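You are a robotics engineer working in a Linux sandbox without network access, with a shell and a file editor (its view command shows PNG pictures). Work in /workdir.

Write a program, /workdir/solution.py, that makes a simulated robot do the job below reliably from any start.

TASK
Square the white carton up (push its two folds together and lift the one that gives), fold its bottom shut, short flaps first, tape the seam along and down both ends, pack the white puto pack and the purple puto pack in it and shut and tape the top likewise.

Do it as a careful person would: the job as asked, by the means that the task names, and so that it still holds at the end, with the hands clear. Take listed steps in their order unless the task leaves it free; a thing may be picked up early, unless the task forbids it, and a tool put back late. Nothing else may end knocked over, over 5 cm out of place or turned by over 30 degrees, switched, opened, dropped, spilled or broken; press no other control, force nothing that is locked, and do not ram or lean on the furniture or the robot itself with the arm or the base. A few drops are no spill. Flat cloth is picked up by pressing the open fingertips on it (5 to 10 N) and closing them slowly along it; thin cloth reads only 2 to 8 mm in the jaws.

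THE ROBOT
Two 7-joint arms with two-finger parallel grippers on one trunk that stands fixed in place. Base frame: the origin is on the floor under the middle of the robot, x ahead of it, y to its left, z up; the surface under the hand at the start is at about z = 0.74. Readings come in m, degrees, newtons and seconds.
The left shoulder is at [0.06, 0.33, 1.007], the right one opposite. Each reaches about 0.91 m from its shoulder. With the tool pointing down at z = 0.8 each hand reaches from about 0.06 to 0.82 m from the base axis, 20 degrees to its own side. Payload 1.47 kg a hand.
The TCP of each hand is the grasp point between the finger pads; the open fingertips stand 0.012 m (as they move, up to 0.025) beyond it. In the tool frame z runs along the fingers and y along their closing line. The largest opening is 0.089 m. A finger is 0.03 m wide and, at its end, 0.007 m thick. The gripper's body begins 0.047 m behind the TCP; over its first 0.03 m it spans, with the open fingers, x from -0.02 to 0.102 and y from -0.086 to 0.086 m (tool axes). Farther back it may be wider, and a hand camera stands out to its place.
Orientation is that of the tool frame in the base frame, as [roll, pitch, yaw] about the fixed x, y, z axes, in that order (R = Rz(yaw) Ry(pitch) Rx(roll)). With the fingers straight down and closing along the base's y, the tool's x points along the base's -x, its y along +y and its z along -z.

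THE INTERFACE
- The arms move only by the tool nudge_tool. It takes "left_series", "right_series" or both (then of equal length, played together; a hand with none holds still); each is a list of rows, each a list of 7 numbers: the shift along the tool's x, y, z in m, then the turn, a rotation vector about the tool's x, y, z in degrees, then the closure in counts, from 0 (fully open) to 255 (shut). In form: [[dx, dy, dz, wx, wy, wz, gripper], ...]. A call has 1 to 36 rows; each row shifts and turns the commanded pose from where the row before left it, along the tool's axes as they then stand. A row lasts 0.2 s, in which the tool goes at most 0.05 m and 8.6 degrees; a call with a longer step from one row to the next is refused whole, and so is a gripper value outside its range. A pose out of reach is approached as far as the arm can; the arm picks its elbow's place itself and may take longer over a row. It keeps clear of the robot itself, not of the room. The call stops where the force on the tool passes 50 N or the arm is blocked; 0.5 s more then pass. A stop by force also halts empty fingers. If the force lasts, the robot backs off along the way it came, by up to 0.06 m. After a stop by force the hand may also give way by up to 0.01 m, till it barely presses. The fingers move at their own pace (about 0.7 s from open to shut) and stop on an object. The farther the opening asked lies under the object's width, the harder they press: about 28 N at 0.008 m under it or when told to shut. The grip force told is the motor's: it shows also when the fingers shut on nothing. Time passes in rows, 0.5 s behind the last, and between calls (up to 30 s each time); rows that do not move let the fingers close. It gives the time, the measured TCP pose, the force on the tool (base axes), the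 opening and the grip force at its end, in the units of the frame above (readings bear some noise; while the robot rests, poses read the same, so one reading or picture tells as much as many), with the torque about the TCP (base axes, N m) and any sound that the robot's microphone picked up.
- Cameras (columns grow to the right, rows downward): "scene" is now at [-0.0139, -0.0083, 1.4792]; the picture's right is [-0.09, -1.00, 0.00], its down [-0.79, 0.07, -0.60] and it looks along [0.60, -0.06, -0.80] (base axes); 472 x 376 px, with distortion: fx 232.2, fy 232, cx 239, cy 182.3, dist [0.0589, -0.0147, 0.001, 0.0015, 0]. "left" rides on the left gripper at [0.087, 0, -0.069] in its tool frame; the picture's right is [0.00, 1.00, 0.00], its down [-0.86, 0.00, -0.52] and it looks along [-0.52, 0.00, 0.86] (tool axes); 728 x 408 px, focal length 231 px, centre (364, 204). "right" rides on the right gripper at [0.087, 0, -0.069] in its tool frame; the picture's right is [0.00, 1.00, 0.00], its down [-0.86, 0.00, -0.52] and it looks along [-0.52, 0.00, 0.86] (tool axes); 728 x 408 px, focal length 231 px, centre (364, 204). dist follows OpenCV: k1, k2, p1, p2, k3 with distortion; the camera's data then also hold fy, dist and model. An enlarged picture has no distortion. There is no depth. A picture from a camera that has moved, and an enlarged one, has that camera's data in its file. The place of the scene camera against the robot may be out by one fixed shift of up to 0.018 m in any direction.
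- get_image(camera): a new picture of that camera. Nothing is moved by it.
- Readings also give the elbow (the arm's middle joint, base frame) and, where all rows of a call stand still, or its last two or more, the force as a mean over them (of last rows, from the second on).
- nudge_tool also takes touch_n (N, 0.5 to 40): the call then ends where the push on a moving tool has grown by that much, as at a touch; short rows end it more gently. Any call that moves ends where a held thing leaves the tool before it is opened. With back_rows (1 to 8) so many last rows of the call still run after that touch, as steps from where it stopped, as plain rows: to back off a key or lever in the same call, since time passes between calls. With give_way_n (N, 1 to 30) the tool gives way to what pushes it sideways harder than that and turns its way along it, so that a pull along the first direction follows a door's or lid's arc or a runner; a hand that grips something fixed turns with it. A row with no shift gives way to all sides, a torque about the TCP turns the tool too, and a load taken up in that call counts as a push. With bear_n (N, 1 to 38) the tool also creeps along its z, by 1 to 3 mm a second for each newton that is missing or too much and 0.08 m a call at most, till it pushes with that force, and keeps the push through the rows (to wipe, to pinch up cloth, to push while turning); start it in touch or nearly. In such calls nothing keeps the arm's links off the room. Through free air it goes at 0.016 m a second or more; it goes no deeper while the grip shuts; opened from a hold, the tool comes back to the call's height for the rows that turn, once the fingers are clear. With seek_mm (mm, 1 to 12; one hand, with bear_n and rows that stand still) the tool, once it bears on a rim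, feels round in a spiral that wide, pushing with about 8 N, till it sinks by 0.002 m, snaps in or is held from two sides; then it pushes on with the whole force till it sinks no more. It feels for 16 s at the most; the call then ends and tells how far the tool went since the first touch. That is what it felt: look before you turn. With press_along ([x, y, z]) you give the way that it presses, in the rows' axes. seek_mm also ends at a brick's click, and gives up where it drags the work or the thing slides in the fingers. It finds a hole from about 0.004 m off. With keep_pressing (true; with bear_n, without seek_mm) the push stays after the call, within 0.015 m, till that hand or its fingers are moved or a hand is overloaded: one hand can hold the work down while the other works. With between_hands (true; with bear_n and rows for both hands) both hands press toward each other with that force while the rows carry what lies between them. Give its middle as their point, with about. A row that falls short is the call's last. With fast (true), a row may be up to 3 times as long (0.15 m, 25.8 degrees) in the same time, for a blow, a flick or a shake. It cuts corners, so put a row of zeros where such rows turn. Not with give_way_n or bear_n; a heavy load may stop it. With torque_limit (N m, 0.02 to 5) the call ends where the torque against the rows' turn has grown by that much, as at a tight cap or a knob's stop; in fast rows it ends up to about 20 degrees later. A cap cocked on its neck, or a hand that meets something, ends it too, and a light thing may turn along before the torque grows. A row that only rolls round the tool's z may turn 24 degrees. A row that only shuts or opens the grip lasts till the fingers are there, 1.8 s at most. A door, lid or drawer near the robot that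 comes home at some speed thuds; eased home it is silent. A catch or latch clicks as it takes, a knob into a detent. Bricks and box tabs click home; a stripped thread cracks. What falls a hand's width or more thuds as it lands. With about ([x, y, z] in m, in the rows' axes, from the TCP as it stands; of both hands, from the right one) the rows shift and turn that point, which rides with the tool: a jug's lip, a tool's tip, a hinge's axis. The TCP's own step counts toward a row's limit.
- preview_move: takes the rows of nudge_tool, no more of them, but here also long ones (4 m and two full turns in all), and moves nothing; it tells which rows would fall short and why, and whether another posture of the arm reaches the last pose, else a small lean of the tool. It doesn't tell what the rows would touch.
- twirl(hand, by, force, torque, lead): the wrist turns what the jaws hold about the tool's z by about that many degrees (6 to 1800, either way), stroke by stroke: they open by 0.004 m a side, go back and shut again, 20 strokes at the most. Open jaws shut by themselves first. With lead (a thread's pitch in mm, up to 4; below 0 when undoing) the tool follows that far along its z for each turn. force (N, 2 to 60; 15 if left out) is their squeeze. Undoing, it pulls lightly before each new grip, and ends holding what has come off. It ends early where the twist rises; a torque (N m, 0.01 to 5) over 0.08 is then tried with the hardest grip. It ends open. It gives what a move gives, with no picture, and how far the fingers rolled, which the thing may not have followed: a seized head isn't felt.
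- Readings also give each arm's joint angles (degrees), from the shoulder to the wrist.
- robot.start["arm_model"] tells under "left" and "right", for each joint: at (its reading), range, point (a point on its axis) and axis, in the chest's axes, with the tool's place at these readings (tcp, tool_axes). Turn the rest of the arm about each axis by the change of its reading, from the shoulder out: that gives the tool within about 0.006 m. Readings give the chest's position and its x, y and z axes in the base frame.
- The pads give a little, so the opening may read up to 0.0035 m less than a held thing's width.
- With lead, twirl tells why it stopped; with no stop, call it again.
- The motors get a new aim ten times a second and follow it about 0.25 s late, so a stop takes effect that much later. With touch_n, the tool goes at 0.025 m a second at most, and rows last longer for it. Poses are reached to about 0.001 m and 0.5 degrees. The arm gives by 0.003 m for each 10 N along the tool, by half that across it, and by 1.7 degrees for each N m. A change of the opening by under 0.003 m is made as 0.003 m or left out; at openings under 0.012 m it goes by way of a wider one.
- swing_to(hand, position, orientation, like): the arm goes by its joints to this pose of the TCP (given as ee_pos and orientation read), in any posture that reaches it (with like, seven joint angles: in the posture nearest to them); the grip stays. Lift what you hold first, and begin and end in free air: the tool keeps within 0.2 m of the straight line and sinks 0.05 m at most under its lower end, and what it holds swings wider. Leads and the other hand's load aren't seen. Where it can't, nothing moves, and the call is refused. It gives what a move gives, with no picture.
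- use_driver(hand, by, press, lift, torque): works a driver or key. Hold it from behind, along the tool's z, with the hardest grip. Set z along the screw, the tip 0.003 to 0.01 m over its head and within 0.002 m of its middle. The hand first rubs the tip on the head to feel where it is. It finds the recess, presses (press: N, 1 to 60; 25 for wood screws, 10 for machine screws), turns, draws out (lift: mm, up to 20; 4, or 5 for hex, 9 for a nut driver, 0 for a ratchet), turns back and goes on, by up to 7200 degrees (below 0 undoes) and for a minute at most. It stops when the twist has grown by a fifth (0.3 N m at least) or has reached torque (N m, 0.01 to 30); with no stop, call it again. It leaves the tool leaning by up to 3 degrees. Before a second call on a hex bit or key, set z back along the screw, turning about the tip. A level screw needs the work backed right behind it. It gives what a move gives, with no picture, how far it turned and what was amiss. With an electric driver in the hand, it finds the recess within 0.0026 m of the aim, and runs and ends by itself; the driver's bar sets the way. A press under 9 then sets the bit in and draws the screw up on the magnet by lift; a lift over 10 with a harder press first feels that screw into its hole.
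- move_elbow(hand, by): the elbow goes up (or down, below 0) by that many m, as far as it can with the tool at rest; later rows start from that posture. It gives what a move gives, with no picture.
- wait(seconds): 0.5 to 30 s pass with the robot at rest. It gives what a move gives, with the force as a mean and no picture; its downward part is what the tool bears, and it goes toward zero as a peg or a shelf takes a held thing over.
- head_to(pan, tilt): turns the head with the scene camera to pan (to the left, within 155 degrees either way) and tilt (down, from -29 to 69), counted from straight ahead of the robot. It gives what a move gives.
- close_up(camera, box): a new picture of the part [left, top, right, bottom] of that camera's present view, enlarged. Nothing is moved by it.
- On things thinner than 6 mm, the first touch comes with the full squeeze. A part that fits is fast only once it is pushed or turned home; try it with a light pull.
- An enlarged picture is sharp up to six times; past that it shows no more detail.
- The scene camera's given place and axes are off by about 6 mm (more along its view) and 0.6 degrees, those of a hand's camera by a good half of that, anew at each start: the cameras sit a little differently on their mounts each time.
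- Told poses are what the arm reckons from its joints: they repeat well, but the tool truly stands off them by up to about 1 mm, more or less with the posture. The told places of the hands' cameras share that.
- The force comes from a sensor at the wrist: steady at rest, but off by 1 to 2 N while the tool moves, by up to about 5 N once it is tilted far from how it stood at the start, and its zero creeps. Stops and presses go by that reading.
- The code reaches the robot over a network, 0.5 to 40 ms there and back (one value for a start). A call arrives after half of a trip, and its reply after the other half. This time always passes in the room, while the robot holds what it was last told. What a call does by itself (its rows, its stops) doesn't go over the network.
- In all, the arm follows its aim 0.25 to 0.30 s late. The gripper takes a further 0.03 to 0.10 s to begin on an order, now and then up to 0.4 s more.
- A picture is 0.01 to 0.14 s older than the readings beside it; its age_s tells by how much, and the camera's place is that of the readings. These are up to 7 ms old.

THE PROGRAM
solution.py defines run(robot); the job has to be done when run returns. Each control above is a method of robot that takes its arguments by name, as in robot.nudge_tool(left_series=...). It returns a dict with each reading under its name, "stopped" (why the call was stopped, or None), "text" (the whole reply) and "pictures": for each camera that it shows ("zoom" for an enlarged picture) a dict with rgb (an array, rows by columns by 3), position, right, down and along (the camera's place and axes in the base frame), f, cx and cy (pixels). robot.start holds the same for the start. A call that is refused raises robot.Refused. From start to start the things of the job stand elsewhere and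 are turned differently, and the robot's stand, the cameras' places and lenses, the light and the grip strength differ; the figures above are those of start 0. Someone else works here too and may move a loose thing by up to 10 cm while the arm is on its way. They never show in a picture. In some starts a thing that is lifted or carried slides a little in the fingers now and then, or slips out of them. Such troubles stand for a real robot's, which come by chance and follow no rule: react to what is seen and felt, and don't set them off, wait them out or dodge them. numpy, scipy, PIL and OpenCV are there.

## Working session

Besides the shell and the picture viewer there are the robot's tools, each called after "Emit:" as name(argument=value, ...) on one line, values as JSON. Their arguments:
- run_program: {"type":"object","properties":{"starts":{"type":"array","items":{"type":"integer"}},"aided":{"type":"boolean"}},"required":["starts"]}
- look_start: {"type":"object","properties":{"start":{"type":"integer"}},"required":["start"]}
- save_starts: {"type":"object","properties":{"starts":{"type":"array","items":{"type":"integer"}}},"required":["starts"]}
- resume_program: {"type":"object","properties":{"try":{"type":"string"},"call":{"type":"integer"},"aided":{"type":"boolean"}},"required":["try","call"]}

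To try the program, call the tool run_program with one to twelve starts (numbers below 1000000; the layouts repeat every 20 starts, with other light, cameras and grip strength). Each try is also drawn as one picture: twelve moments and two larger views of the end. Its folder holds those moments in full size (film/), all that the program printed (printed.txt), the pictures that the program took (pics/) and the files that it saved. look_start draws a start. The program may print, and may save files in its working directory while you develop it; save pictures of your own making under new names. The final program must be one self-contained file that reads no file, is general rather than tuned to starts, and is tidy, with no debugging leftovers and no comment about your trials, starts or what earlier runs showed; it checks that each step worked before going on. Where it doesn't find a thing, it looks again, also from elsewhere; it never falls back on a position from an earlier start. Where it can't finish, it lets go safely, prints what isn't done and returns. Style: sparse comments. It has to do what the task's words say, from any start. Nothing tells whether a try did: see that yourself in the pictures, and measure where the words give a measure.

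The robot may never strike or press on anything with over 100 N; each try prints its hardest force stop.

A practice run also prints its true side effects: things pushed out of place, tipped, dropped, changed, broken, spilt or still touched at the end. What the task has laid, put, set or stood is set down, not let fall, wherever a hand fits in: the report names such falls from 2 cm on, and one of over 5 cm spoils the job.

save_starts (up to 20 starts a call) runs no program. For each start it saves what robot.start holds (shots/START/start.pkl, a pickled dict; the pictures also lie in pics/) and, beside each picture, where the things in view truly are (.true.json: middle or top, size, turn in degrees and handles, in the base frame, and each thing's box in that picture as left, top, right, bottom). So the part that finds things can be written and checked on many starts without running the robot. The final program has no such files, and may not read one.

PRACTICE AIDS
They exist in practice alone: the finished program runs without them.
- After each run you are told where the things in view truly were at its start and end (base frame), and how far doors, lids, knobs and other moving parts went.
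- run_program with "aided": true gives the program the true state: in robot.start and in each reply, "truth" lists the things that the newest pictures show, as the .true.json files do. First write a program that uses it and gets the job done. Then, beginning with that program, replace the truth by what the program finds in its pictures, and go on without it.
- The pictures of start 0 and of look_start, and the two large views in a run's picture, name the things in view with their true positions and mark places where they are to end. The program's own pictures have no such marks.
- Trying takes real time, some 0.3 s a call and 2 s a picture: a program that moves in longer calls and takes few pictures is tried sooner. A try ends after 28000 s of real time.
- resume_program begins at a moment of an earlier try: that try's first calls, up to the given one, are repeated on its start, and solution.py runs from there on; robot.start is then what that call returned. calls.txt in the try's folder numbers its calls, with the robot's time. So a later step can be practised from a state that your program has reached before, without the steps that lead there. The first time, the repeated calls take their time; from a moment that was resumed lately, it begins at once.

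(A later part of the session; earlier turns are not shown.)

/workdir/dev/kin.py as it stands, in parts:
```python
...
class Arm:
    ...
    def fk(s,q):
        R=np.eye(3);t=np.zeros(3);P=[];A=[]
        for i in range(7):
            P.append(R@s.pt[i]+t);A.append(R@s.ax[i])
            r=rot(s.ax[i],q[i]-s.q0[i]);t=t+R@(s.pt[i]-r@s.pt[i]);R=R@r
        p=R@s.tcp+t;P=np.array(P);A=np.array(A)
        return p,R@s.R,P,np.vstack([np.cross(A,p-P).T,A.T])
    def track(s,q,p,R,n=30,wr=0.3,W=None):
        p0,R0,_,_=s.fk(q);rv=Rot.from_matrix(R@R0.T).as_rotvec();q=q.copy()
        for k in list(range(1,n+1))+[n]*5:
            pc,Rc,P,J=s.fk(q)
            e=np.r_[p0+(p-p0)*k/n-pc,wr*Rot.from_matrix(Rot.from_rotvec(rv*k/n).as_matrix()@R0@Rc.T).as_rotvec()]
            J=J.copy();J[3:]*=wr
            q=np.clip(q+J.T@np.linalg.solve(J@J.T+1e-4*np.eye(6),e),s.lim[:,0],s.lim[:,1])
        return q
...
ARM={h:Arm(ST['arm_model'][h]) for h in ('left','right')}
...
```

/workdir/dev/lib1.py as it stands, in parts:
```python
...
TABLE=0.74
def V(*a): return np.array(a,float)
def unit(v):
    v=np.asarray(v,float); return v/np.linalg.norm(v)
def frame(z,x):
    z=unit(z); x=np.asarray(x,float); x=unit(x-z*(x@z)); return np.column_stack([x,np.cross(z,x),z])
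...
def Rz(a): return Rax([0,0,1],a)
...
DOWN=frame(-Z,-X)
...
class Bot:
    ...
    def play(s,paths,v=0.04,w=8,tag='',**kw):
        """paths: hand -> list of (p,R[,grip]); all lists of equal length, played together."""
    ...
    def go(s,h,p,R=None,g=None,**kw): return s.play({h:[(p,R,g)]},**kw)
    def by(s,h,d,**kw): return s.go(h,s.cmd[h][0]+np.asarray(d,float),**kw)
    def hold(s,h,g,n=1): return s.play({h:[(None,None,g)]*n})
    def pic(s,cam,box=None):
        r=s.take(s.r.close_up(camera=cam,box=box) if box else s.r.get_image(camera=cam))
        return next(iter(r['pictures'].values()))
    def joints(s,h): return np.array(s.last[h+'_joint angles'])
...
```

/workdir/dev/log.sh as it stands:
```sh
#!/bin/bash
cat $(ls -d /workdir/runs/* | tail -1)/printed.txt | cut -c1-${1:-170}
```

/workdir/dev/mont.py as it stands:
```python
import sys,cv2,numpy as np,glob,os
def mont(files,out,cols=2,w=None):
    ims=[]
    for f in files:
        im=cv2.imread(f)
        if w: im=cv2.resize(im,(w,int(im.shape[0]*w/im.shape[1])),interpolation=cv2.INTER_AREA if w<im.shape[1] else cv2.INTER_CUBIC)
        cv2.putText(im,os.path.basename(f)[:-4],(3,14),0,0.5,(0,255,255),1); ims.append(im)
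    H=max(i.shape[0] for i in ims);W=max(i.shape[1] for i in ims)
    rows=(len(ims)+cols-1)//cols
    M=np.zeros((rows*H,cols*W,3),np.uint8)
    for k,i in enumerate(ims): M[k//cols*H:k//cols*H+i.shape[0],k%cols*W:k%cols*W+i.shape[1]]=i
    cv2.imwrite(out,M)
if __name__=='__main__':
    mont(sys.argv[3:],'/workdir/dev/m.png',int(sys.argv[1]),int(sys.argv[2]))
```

Emit:
resume_program(try="013_start6", call=22, aided=true)

```text
start 6: the program ran to its end; ended at 85 s after 21 calls; force stops 3, the hardest at 64 N; side effects: none; picture: runs/014_start6/film.png
truly, at the start (base frame, m): white carton middle [0.516, -0.015, 0.741], turned -90.0 degrees; white puto pack middle [0.546, 0.17, 0.762], turned -2.0 degrees; white carton inside top [0.471, -0.015, 0.818], turned -90.0 degrees; purple puto pack middle [0.616, 0.321, 0.762], turned -161.0 degrees; white carton back bottom flap middle [0.428, -0.165, 0.75], turned to 0.0 degrees (shut 90.0, open 0.0); white carton back wall middle [0.516, -0.165, 0.75], turned to 178.0 degrees (shut 90.0, open 0.0); white carton front bottom flap middle [0.428, -0.015, 0.741], turned to 0.0 degrees (shut 90.0, open 0.0); white carton back top flap middle [0.604, -0.165, 0.75], turned to 0.0 degrees (shut 90.0, open 0.0); white carton left bottom flap middle [0.431, 0.02, 0.748], turned to 0.0 degrees (shut 90.0, open 0.0); white carton left wall middle [0.516, 0.02, 0.748], turned to 2.0 degrees (shut 90.0, open 0.0); white carton front top flap middle [0.604, -0.015, 0.741], turned to 0.0 degrees (shut 90.0, open 0.0); white carton left top flap middle [0.601, 0.02, 0.748], turned to 0.0 degrees (shut 90.0, open 0.0); red tape gun middle [0.54, -0.416, 0.769], turned 10.0 degrees
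truly, at the end (base frame, m): white carton middle [0.531, 0.024, 0.741], turned -91.0 degrees; white puto pack middle [0.45, 0.451, 0.762], turned -2.0 degrees; purple puto pack middle [0.616, 0.321, 0.762], turned -161.0 degrees; red tape gun middle [0.54, -0.416, 0.769], turned 10.0 degrees; white carton right wall middle [0.528, -0.086, 0.818], turned to 90.8 degrees (shut 90.0, open 0.0); white carton left bottom flap middle [0.449, 0.139, 0.818], turned to -0.0 degrees (shut 90.0, open 0.0); white carton right bottom flap middle [0.444, -0.085, 0.818], turned to -0.0 degrees (shut 90.0, open 0.0); white carton right top flap middle [0.613, -0.088, 0.818], turned to -0.0 degrees (shut 90.0, open 0.0); white carton left wall middle [0.533, 0.137, 0.818], turned to 90.8 degrees (shut 90.0, open 0.0); white carton back bottom flap middle [0.443, 0.028, 0.895], turned to 0.0 degrees (shut 90.0, open 0.0); white carton left top flap middle [0.618, 0.135, 0.818], turned to -0.0 degrees (shut 90.0, open 0.0); white carton back wall middle [0.531, 0.026, 0.895], turned to 89.2 degrees (shut 90.0, open 0.0); white carton back top flap middle [0.619, 0.024, 0.895], turned to 0.0 degrees (shut 90.0, open 0.0); white carton front bottom flap middle [0.443, 0.026, 0.742], turned to 0.2 degrees (shut 90.0, open 0.0); white carton front top flap middle [0.619, 0.022, 0.742], turned to 0.2 degrees (shut 90.0, open 0.0); carton leaflet middle [0.885, -0.09, 0.873], turned -90.0 degrees
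truly, parts that move: white carton back bottom flap turns from 90 (shut) to 0 (open) degrees: 0 at the start, 0 to 0 on the way, 0 at the end; white carton back wall turns from 90 (shut) to 0 (open) degrees: 178 at the start, 45 to 178 on the way, 89.2 at the end; white carton front bottom flap turns from 90 (shut) to 0 (open) degrees: 0 at the start, 0 to 0.2 on the way, 0.2 at the end; white carton back top flap turns from 90 (shut) to 0 (open) degrees: 0 at the start, 0 to 0 on the way, 0 at the end; white carton left bottom flap turns from 90 (shut) to 0 (open) degrees: 0 at the start, 0 to 0 on the way, -0 at the end; white carton left wall turns from 90 (shut) to 0 (open) degrees: 2 at the start, 2 to 135 on the way, 90.8 at the end; white carton front top flap turns from 90 (shut) to 0 (open) degrees: 0 at the start, 0 to 0.2 on the way, 0.2 at the end; white carton left top flap turns from 90 (shut) to 0 (open) degrees: 0 at the start, 0 to 0 on the way, -0 at the end
38.0  l[0.515 0.115 0.768] F[ 0.9 -0.1 -0.8] ERR[-2. -6.  0.] 1  
40.3  l[0.45  0.296 1.   ] F[-0.3  0.4 -0.1] ERR[-0. -4. -0.] 1  
     lw=87 [0.518, -0.042, 0.741] -89.0 0 
42.1 100 r[ 0.519 -0.135  0.913] F[1.4 0.7 9.3] ERR[-1.  2. -1.] 0  
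     lw=101 [0.518, -0.042, 0.741] -89.0 0 
43.8 115 r[ 0.516 -0.099  0.896] F[-0.1 -0.4 -0.1] ERR[-4. -0. -8.] 1  
     lw=114 [0.517, -0.034, 0.741] -90.0 0 
45.5 130 r[ 0.516 -0.066  0.876] F[-0.2 -0.4  0.5] ERR[-4.  0. -8.] 1  
     lw=128 [0.518, -0.03, 0.741] -90.0 0 
47.3 145 r[ 0.52  -0.043  0.861] F[-3.8 -8.1 21.2] ERR[ 0. -3.  4.] 0  
     lw=135 [0.521, -0.018, 0.741] -90.0 0 
48.8 160 r[ 0.525 -0.033  0.859] F[-0.2  0.5  0.9] ERR[  6. -11.  36.] 1 row 5 (right hand): the force on the tool passed its limit at 59 N (the readings 
     lw=135 [0.527, -0.002, 0.741] -90.0 0 
50.3 170 r[ 0.532 -0.026  0.854] F[-0.6 -0.5  2.3] ERR[ 13. -11.  56.] 2 row 6 (right hand): the force on the tool passed its limit at 64 N (the readings 
     lw=135 [0.532, 0.01, 0.741] -90.0 0 
     lw=135 [0.532, 0.01, 0.741] -90.0 0 
51.5  r[ 0.532 -0.027  0.852] F[-0.4 -0.4  0.2] ERR[-0. -1. 28.] 0 row 3 (right hand): touch 
     lw=135 [0.531, 0.012, 0.741] -90.0 0 
53.1 160 r[ 0.534 -0.025  0.845] F[-0.1 -0.2  0.6] ERR[15. -1. 16.] 1 row 6 (right hand): the force on the tool passed its limit at 54 N (the readings 
     lw=135 [0.532, 0.02, 0.741] -90.0 0 
54.8 145 r[ 0.52 -0.05  0.87] F[-0.1 -0.4 -0.5]  
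     lw=116 [0.531, 0.024, 0.741] -91.0 0 
56.6 130 r[ 0.519 -0.082  0.897] F[-0.1 -0.4 -0.1]  
     lw=100 [0.531, 0.024, 0.741] -91.0 0 
58.3 115 r[ 0.518 -0.118  0.912] F[ 0.1  0.  -0.2]  
     lw=91 [0.531, 0.024, 0.741] -91.0 0 
60.1 100 r[ 0.519 -0.157  0.917] F[ 0.2  0.2 -0.2]  
     lw=91 [0.531, 0.024, 0.741] -91.0 0 
61.8 85 r[ 0.518 -0.196  0.911] F[-0.1  0.  -0.3]  
     lw=91 [0.531, 0.024, 0.741] -91.0 0 
63.6 70 r[ 0.518 -0.233  0.895] F[ 0.  -0.1 -0.2]  
     lw=91 [0.531, 0.024, 0.741] -91.0 0 
64.5  r[ 0.518 -0.282  0.945] F[-0.2  0.5 -0.4]  
     lw=91 [0.531, 0.024, 0.741] -91.0 0 
     lw=91 [0.531, 0.024, 0.741] -91.0 0
```

```bash
cd /workdir
cat > dev/exp.py <<'E'

ROLLER=V(0.1415,-0.0505,0.030)
def run(robot):
    b=Bot(robot)
    T=b.truth['red tape gun']; G=V(*T['centre'][:2],TABLE); Rg=Rz(T['yaw'])
    gp=V(-0.06,-0.017,0.029); R=Rg@DOWN; p=G+Rg@gp
    b.play({'left':[([0.45,0.2,0.95],Rz(90)@DOWN)],'right':[(p+0.12*Z,R,90)]})
    b.go('right',p); b.hold('right',255,3); print(b.last['right_finger_gap'],b.last['right_grip_force'])
    b.by('right',0.15*Z); print(b.last['right_wrist_torque'])
    b.pic('right')
    tip=DOWN.T@(ROLLER-gp)
    def gun(pr,psi,ax=Y):
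        t=np.cross(Z,ax); a=np.radians(psi); gx=-np.cos(a)*t+np.sin(a)*Z
        R=frame(ax,-gx); return (pr-R@tip,R)
    b.go('right',[0.5,-0.2,1.05],Rz(-90)@DOWN)
    P=V(0.6,-0.15,TABLE+0.024)
    b.play({'right':[gun(P+0.06*Z,290),gun(P+0.01*Z,290)]}); print(b.joints('right'))
    b.go('left',[0.52,0.06,0.80],frame(unit([0,-0.5,-0.86]),Y),255); b.by('left',-0.05*Z,touch_n=10,v=0.005); b.by('left',-0.003*Z)
    b.by('right',-0.03*Z,touch_n=3,v=0.004); b.by('right',-0.004*Z)
    b.pic('right')
    for i in range(4): b.by('right',-0.025*X,v=0.005)
    b.pic('scene',[200,110,360,237]); print([t for t in b.last['truth'] if 'tape' in t['name']]) if 'truth' in b.last else 0
    b.pic('right')
    b.by('right',0.02*Z,v=0.005)
    b.pic('scene',[200,110,360,237]); b.pic('right')
    print(b.truth.keys(),b.truth['red tape gun'])
E
cat dev/lib1.py dev/exp.py > solution.py
cat > dev/last.sh <<'E'
#!/bin/bash
# last.sh cols width n [pattern]: montage of the last n pictures of the newest run
d=$(ls -d /workdir/runs/* | tail -1)
python3 /workdir/dev/mont.py $1 $2 $(ls $d/pics/*${4}*.png | grep -v '/000_' | tail -n $3)
E
chmod +x dev/last.sh
```

```text
(no output)
```

Emit:
run_program(starts=[6], aided=true)

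```text
start 6: the program ran to its end; ended at 33 s after 22 calls; force stops 0; side effects: none; picture: runs/015_start6/film.png
truly, at the start (base frame, m): white carton middle [0.516, -0.015, 0.741], turned -90.0 degrees; white puto pack middle [0.546, 0.17, 0.762], turned -2.0 degrees; white carton inside top [0.471, -0.015, 0.818], turned -90.0 degrees; purple puto pack middle [0.616, 0.321, 0.762], turned -161.0 degrees; white carton back bottom flap middle [0.428, -0.165, 0.75], turned to 0.0 degrees (shut 90.0, open 0.0); white carton back wall middle [0.516, -0.165, 0.75], turned to 178.0 degrees (shut 90.0, open 0.0); white carton front bottom flap middle [0.428, -0.015, 0.741], turned to 0.0 degrees (shut 90.0, open 0.0); white carton back top flap middle [0.604, -0.165, 0.75], turned to 0.0 degrees (shut 90.0, open 0.0); white carton left bottom flap middle [0.431, 0.02, 0.748], turned to 0.0 degrees (shut 90.0, open 0.0); white carton left wall middle [0.516, 0.02, 0.748], turned to 2.0 degrees (shut 90.0, open 0.0); white carton front top flap middle [0.604, -0.015, 0.741], turned to 0.0 degrees (shut 90.0, open 0.0); white carton left top flap middle [0.601, 0.02, 0.748], turned to 0.0 degrees (shut 90.0, open 0.0); red tape gun middle [0.54, -0.416, 0.769], turned 10.0 degrees
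truly, at the end (base frame, m): white carton middle [0.516, -0.015, 0.741], turned -90.0 degrees; white puto pack middle [0.546, 0.17, 0.762], turned -2.0 degrees; white carton inside top [0.471, -0.015, 0.818], turned -90.0 degrees; purple puto pack middle [0.616, 0.321, 0.762], turned -161.0 degrees; white carton left wall middle [0.516, 0.02, 0.748], turned to 2.0 degrees (shut 90.0, open 0.0); white carton left bottom flap middle [0.431, 0.02, 0.748], turned to 0.0 degrees (shut 90.0, open 0.0); white carton left top flap middle [0.601, 0.02, 0.748], turned to 0.0 degrees (shut 90.0, open 0.0); white carton front bottom flap middle [0.428, -0.015, 0.741], turned to 0.0 degrees (shut 90.0, open 0.0); white carton front top flap middle [0.604, -0.015, 0.741], turned to 0.0 degrees (shut 90.0, open 0.0); white carton back wall middle [0.516, -0.165, 0.75], turned to 178.0 degrees (shut 90.0, open 0.0); white carton back bottom flap middle [0.428, -0.165, 0.75], turned to 0.0 degrees (shut 90.0, open 0.0); white carton back top flap middle [0.604, -0.165, 0.75], turned to 0.0 degrees (shut 90.0, open 0.0); white carton right bottom flap middle [0.432, -0.2, 0.744], turned to -0.0 degrees (shut 90.0, open 0.0); red tape gun middle [0.54, -0.416, 0.769], turned 10.0 degrees; carton leaflet middle [0.885, -0.09, 0.873], turned -90.0 degrees
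truly, parts that move: white carton back bottom flap turns from 90 (shut) to 0 (open) degrees: 0 at the start, 0 to 0 on the way, 0 at the end; white carton back wall turns from 90 (shut) to 0 (open) degrees: 178 at the start, 178 to 178 on the way, 178 at the end; white carton front bottom flap turns from 90 (shut) to 0 (open) degrees: 0 at the start, 0 to 0 on the way, 0 at the end; white carton back top flap turns from 90 (shut) to 0 (open) degrees: 0 at the start, 0 to 0 on the way, 0 at the end; white carton left bottom flap turns from 90 (shut) to 0 (open) degrees: 0 at the start, 0 to 0 on the way, 0 at the end; white carton left wall turns from 90 (shut) to 0 (open) degrees: 2 at the start, 2 to 2 on the way, 2 at the end; white carton front top flap turns from 90 (shut) to 0 (open) degrees: 0 at the start, 0 to 0 on the way, 0 at the end; white carton left top flap turns from 90 (shut) to 0 (open) degrees: 0 at the start, 0 to 0 on the way, 0 at the end
3.2  l[0.449 0.2   0.951] F[ 0.   0.3 -0.2] r[ 0.481 -0.441  0.889] F[0.  0.2 0.1] ERR[-2.  2.  0.] 1 row 12 (right hand): the arm was blocked (forearm on something outside) 
5.0  r[ 0.481 -0.44   0.862] F[ 0.   0.  -0.3] ERR[-3.  3. 93.] 1 row 3 (right hand): the arm was blocked (forearm on something outside) 
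6.6  r[ 0.481 -0.44   0.862] F[-0.1  0.1 -0.1]  
0.0 20.9
8.1  r[ 0.481 -0.438  0.997] F[-0.1  0.2 -0.1] ERR[ -0.   2. -15.] 1 row 4 (right hand): the arm was blocked 
[-0.03, -0.01, 0.0]
11.3  r[ 0.501 -0.202  1.05 ] F[0.  0.1 0. ]  
14.2  r[ 0.555 -0.158  1.027] F[-0.8 -0.5 -0.9] ERR[-7. -9. 53.] 14 row 12 (right hand): the arm was blocked 
[ 103.7  -62.   -89.9  121.4   19.8   44.7 -114.7]
20.0  l[0.511 0.079 0.823] F[ 0.7  0.1 -1. ] ERR[-9. 19. 23.] 26  
21.9  l[0.512 0.081 0.792] F[ 0.4 -0.2 -0.4] ERR[ 1.  2. 20.] 1  
22.6  l[0.512 0.08  0.79 ] F[ 0.6 -0.1 -0.5]  
24.8  r[ 0.554 -0.156  0.998] F[-0.6 -0.4 -1. ] ERR[-1.  2.  1.] 0  
25.5  r[ 0.554 -0.156  0.994] F[-0.7 -0.6 -0.9] ERR[-1.  2.  1.] 0  
27.4  r[ 0.556 -0.156  0.996] F[-0.1 -0.5 -0.9] ERR[25.  2.  2.] 0 row 3 (right hand): the arm was blocked (forearm on something outside) 
29.1  r[ 0.551 -0.152  0.998] F[-0.7 -0.3 -1. ] ERR[20.  4.  2.] 1 row 3 (right hand): the arm was blocked (forearm on something outside) 
30.7  r[ 0.549 -0.15   0.999] F[-0.8  0.1 -0.7] ERR[23.  1.  1.] 0 row 3 (right hand): the arm was blocked (forearm on something outside) 
31.4  r[ 0.549 -0.15   0.996] F[-0.8 -0.3 -1.1] ERR[25. -0. -3.] 0 row 1 (right hand): the arm was blocked (forearm on something outside) 
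[{'name': 'red tape gun', 'centre': [0.54, -0.416, 0.769], 'size': [0.307, 0.125, 0.058], 'yaw': 10.0, 'tilt': 0, 'foot_top_z': [0.74, 0.798], 'handles': [[0.451, -0.449, 0.769]]}]
32.8  r[ 0.548 -0.151  1.016] F[-0.6 -0.5 -1.1]  
dict_keys(['white carton', 'white puto pack', 'white carton inside', 'purple puto pack', 'white carton back bottom flap', 'white carton back wall', 'white carton front bottom flap', 'white carton back top flap', 'white carton left bottom flap', 'white carton left wall', 'white carton front top flap', 'white carton left top flap', 'red tape gun', 'white carton right wall', 'white carton right bottom flap', 'white carton right top flap', 'carton leaflet']) {'name': 'red tape gun', 'centre': [0.54, -0.416, 0.769], 'size': [0.307, 0.125, 0.058], 'yaw': 10.0, 'tilt': 0, 'foot_top_z': [0.74, 0.798], 'handles': [[0.451, -0.449, 0.769]]}
```

```bash
cd /workdir && dev/last.sh 3 520 6
```

```text
(no output)
```

View /workdir/dev/m.png

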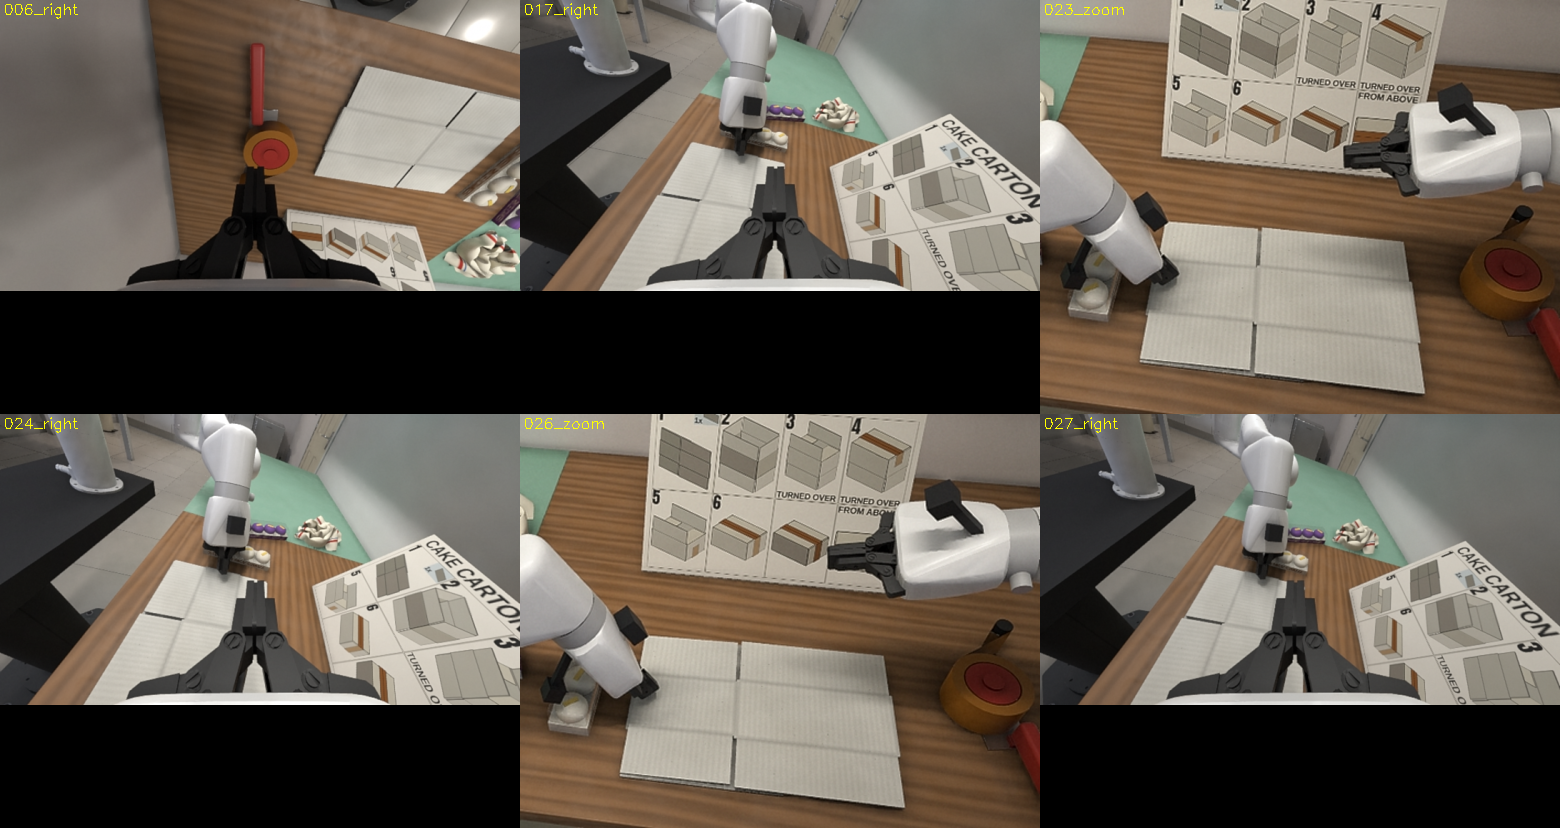

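```bash
cd /workdir
cat > dev/ik.py <<'E'
import sys; sys.path.insert(0,'/workdir/dev')
from kin import *
from lib1 import V,unit,frame,Rax,Rz,X,Y,Z,DOWN
np.set_printoptions(precision=0,suppress=True,linewidth=170)
def err(a,q,p,R):
    pc,Rc,P,J=a.fk(q); J=J.copy(); J[3:]*=0.3
    return np.r_[p-pc,0.3*Rot.from_matrix(R@Rc.T).as_rotvec()],J,P
def solve(a,q,p,R,up=False,n=80):
    q=q.copy()
    for i in range(n):
        e,J,P=err(a,q,p,R); e*=min(1,0.1/(np.linalg.norm(e)+1e-9))
        dq=J.T@np.linalg.solve(J@J.T+2e-4*np.eye(6),e)
        if up and i<n-10:
            N=np.linalg.svd(J)[2][-1]; g=(a.fk(q+1e-4*N)[2][3][2]-P[3][2])/1e-4
            dq+=N*np.clip(3*g,-0.1,0.1)
        q=np.clip(q+dq,a.lim[:,0],a.lim[:,1])
    return q,np.linalg.norm(err(a,q,p,R)[0])
def ups(h,p,R):
    a=ARM[h];out=[]
    for j5 in (-120,0,120):
      for j7 in (-110,0,110):
        q,e=solve(a,np.radians([0,0,0,110,j5,60,j7]),p,R,True)
        if e<2e-3 and not any(np.abs(q-o).max()<0.3 for o in out): out.append(q)
    return out
def run(h,q,poses):
    a=ARM[h];Q=[q];E=0
    for p,R in poses[1:]:
        q=a.track(q,p,R,12);Q.append(q);E=max(E,np.linalg.norm(err(a,q,p,R)[0]))
    return np.array(Q),E
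def show(h,poses,tag=''):
    for q in ups(h,*poses[0]):
        Q,E=run(h,q,poses);P=np.array([ARM[h].fk(x)[2] for x in Q])
        print(tag,np.degrees(Q[0]),'->',np.degrees(Q[-1]),f'J4max {np.degrees(Q[:,3].max()):.0f} err {E:.3f} elb y {P[:,3,1].min():.2f}..{P[:,3,1].max():.2f} z {P[:,3,2].min():.2f} wristR {np.hypot(P[:,4,0]-.06,abs(P[:,4,1])-.33).min():.2f} wz {P[:,4,2].min():.2f}')
if __name__=='__main__':
    np.set_printoptions(precision=3); print(ARM['right'].fk(np.radians([103.7,-62,-89.9,121.4,19.8,44.7,-114.7]))[2]); np.set_printoptions(precision=0)
    gp=V(-0.05,-0.017,0.029); tipg=V(0.1415,-0.0505,0.03)-gp
    for sg in (1,-1):
      Rt=frame(-Z,sg*X)
      show('right',[(V(0.48,-0.44,0.9),Rz(10)@Rt),(V(0.48,-0.44,0.77),Rz(10)@Rt)],f'grasp {sg}')
    Rt=frame(-Z,X)
    for Wx,Wy,al in ((.38,0,90),(.38,.1,90),(.38,.1,70),(.58,0,90),(.58,-.1,60),(.58,-.1,0),(.38,-.05,-30),(.38,.1,110)):
      for H in (0.175,0.1):
        ax=Rz(al)@X;t=np.cross(Z,ax)
        def gun(s,z,psi):
            a=np.radians(psi);gx=-np.cos(a)*t+np.sin(a)*Z;R=frame(ax,gx);return V(Wx,Wy,.74+H+z)+s*t-R@Rt.T@tipg,R
        show('right',[gun(-.125,-.05,265),gun(-.125,.012,270),gun(0,.012,290),gun(.125,.012,325),gun(.125,-.05,325)],f'{Wx} {Wy} {al} {H}')
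E
time python3 dev/ik.py
```

```text
[[ 0.06  -0.33   1.007]
 [ 0.06  -0.33   1.007]
 [ 0.121 -0.581  1.145]
 [ 0.172 -0.569  1.145]
 [ 0.472 -0.393  1.092]
 [ 0.472 -0.393  1.092]
 [ 0.55  -0.304  1.062]]
grasp 1 [-16.  -2.   1. 131.   0.  51. -25.] -> [-16.  14.   1. 136.  -1.  29. -24.] J4max 136 err 0.000 elb y -0.36..-0.34 z 1.28 wristR 0.36 wz 1.02
grasp 1 [ 24.  -2. -39. 131.  -2.  51. -23.] -> [ 20.  17. -33. 136.  19.  31. -38.] J4max 136 err 0.000 elb y -0.35..-0.31 z 1.27 wristR 0.36 wz 1.02
grasp -1 [-13.  -2.  -2. 131.  -0.  51. 155.] -> [-13.  14.  -2. 136.   1.  29. 155.] J4max 136 err 0.000 elb y -0.36..-0.34 z 1.28 wristR 0.36 wz 1.02
grasp -1 [-47.  -2.  32. 131.   2.  51. 154.] -> [-44.  16.  28. 136. -15.  30. 166.] J4max 136 err 0.000 elb y -0.40..-0.34 z 1.27 wristR 0.36 wz 1.02
0.38 0 90 0.175 [  75.   92.  -96.  120. -175.  135.  104.] -> [ 175.   87.  -88.  181. -171.   33.   29.] J4max 181 err 0.453 elb y -0.25..-0.04 z 0.92 wristR 0.13 wz 1.00
0.38 0 90 0.175 [ 10.  17.   1. 114.  97.  82.  53.] -> [ 69. -85.  56. 181. 166.  34.  13.] J4max 181 err 0.143 elb y -0.58..-0.31 z 1.05 wristR 0.10 wz 1.07
0.38 0 90 0.1 [  76.   94.  -88.  121. -175.  135.   95.] -> [ 175.   55.  -85.  181. -159.   81.    0.] J4max 181 err 0.368 elb y -0.26..-0.04 z 0.96 wristR 0.13 wz 0.97
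0.38 0 90 0.1 [ 11.  26.  -0. 114.  98.  83.  45.] -> [ 93. -82.  45. 181. 175.  31. -27.] J4max 181 err 0.314 elb y -0.62..-0.30 z 1.08 wristR 0.10 wz 1.04
0.38 0.1 90 0.175 [  83.   94.  -97.  113. -175.  119.  104.] -> [-162.  118.  -65.  172. -169.   69.   68.] J4max 181 err 0.320 elb y -0.36..-0.04 z 0.85 wristR 0.13 wz 0.96
0.38 0.1 90 0.175 [ 23.  22.  -0. 107. 105.  73.  54.] -> [ 41. -36.  42. 169. 165.  57. -24.] J4max 169 err 0.000 elb y -0.44..-0.27 z 1.24 wristR 0.18 wz 1.07
0.38 0.1 90 0.1 [  84.   95.  -88.  113. -175.  119.   95.] -> [ 175.  118.  -21.  154. -175.  -23.  121.] J4max 177 err 0.734 elb y -0.32..-0.04 z 0.82 wristR 0.11 wz 0.78
0.38 0.1 90 0.1 [ 23.  30.  -1. 107. 107.  75.  46.] -> [ 45. -10.  32. 170. 166.  74. -46.] J4max 170 err 0.000 elb y -0.39..-0.25 z 1.23 wristR 0.19 wz 1.00
0.38 0.1 70 0.175 [ 137.  -83.  -88.  106. -175.   -7.  -83.] -> [ 153.  -17.  -65.  152. -159.   61.  -82.] J4max 152 err 0.000 elb y -0.49..-0.32 z 1.04 wristR 0.27 wz 1.06
0.38 0.1 70 0.175 [ 175.  -34. -155.  116.  -63.  -62. -154.] -> [-175.  118.  107.   -3.  175.  -95.   10.] J4max 181 err 1.313 elb y -0.40..-0.20 z 0.88 wristR 0.04 wz 0.70
0.38 0.1 70 0.175 [ 15.   7.   9. 126. 123.  59.  42.] -> [  3. -82.  90. 144. 175.  31.  23.] J4max 144 err 0.065 elb y -0.34..-0.29 z 1.05 wristR 0.28 wz 1.02
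0.38 0.1 70 0.1 [  15.   42.    2.  114.  -56.  -75. -157.] -> [ 154.   75.  -64.  150.   27.  -68. -173.] J4max 153 err 0.082 elb y -0.27..-0.16 z 1.06 wristR 0.27 wz 0.89
0.38 0.1 70 0.1 [ 22.  16.   0. 128. 126.  66.  33.] -> [ 42.   8.  48. 156. 175.  74. -67.] J4max 156 err 0.169 elb y -0.33..-0.25 z 1.27 wristR 0.26 wz 0.99
0.58 0 90 0.175 [  34.   89.  -96.   53. -175.  109.  101.] -> [ 124.  109.  -78.  167. -151.  131.   56.] J4max 167 err 0.000 elb y -0.21..-0.06 z 0.90 wristR 0.20 wz 0.98
0.58 0 90 0.175 [ 8. 59. -0. 49. 93. 83. 77.] -> [ 14. -15.   7. 161. 108.  80. -22.] J4max 161 err 0.000 elb y -0.35..-0.29 z 1.11 wristR 0.22 wz 1.07
0.58 0 90 0.1 [  35.   94.  -93.   54. -175.  109.   95.] -> [ 126.  103.  -64.  164. -147.  130.   43.] J4max 167 err 0.000 elb y -0.21..-0.06 z 0.91 wristR 0.20 wz 0.92
0.58 0 90 0.1 [ 8. 65. -1. 49. 94. 83. 70.] -> [ 14.   2.   6. 159. 109.  83. -37.] J4max 161 err 0.000 elb y -0.33..-0.29 z 1.08 wristR 0.23 wz 1.00
0.58 -0.1 60 0.175 [ 168.  -59. -175.   61.  -83.  -70. -117.] -> [ 175.  -56.  -35.  127.  142.  -95. -175.] J4max 162 err 0.918 elb y -0.38..-0.31 z 1.11 wristR 0.22 wz 0.97
0.58 -0.1 60 0.175 [ -4.  27.  -1. 100. 106.  70.  55.] -> [ 13. -24.  34. 163. 162.  58. -32.] J4max 163 err 0.000 elb y -0.34..-0.32 z 1.24 wristR 0.22 wz 1.07
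0.58 -0.1 60 0.1 [  53.   95.  -89.  107. -175.  114.   95.] -> [ 161.  108.  -64.  162. -155.   63.   46.] J4max 165 err 0.000 elb y -0.20..-0.04 z 0.89 wristR 0.21 wz 0.91
0.58 -0.1 60 0.1 [ -11.   66.    2.   62.  -79.  -73. -125.] -> [ 104.   75.  -63.  154.    9.  -95. -171.] J4max 157 err 0.092 elb y -0.38..-0.04 z 1.06 wristR 0.25 wz 0.89
0.58 -0.1 60 0.1 [ -4.  34.  -1. 101. 109.  73.  48.] -> [ 17.  -3.  26. 164. 163.  72. -48.] J4max 164 err 0.000 elb y -0.35..-0.30 z 1.22 wristR 0.22 wz 1.00
0.58 -0.1 0 0.175 [  10.  -15.   -1.  148. -167.   44.   -5.] -> [  34.   38.   31.   98. -123.   78. -105.] J4max 148 err 0.000 elb y -0.34..-0.19 z 1.21 wristR 0.28 wz 1.05
0.58 -0.1 0 0.175 [-151.  -12.  162.  152.   12.  -73. -175.] -> [ -70. -100.   87.  101.   34.   11. -170.] J4max 152 err 0.199 elb y -0.32..-0.04 z 0.96 wristR 0.28 wz 0.97
0.58 -0.1 0 0.1 [  12.   -4.   -3.  152. -169.   59.   -1.] -> [  43.   44.   20.   96. -123.   78.  -97.] J4max 152 err 0.000 elb y -0.34..-0.15 z 1.18 wristR 0.28 wz 0.98
0.58 -0.1 0 0.1 [ -26.   -5.   36.  152. -168.   58.    2.] -> [  24.   53.   46.   98. -138.   90. -105.] J4max 152 err 0.000 elb y -0.31..-0.19 z 1.15 wristR 0.28 wz 0.98
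0.58 -0.1 0 0.1 [ 174.  -30. -161.  148.   10.  -89.  175.] -> [175. -96. -97.  82.  -2. -95.  44.] J4max 151 err 0.339 elb y -0.33..-0.30 z 0.97 wristR 0.28 wz 0.90
0.38 -0.05 -30 0.175 [ 93. -29.  -1. 162. -67. 113. -37.] -> [  77.   55.  -12.   64.  -77.   94. -117.] J4max 162 err 0.000 elb y -0.45..-0.07 z 1.13 wristR 0.21 wz 1.04
0.38 -0.05 -30 0.175 [-74. -11. 157. 154. 114. -93. 168.] -> [-110.  -56.  170.   68.   91.  -94.   68.] J4max 154 err 0.173 elb y -0.28..-0.06 z 1.09 wristR 0.23 wz 0.98
0.38 -0.05 -30 0.1 [ 83. -13.   7. 163. -64. 103. -22.] -> [  72.   63.   -3.   61.  -82.   97. -111.] J4max 163 err 0.000 elb y -0.40..-0.06 z 1.10 wristR 0.22 wz 0.97
0.38 -0.05 -30 0.1 [  -6.  104.   68.  154.   64.  177. -175.] -> [  40.  113.  111.   64.  145.  128. -154.] J4max 155 err 0.008 elb y -0.31..-0.11 z 0.88 wristR 0.22 wz 0.90
0.38 0.1 110 0.175 [  70.   90.  -96.   87. -175.  127.  102.] -> [ 163.  102.  -71.  181. -151.  129.   51.] J4max 181 err 0.015 elb y -0.20..-0.03 z 0.89 wristR 0.13 wz 0.98
0.38 0.1 110 0.175 [25. 39. -0. 82. 93. 86. 64.] -> [ 32. -38.   8. 177. 107.  82. -15.] J4max 177 err 0.000 elb y -0.43..-0.23 z 1.20 wristR 0.13 wz 1.06
0.38 0.1 110 0.1 [  71.   95.  -90.   87. -175.  127.   95.] -> [ 158.   90.  -54.  179. -145.  132.   34.] J4max 181 err 0.014 elb y -0.20..-0.03 z 0.95 wristR 0.12 wz 0.93
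0.38 0.1 110 0.1 [25. 46. -0. 82. 93. 86. 57.] -> [ 31. -11.   6. 174. 106.  86. -38.] J4max 177 err 0.000 elb y -0.39..-0.23 z 1.17 wristR 0.15 wz 1.00
real	0m11.986s
user	0m11.979s
sys	0m0.101s
```

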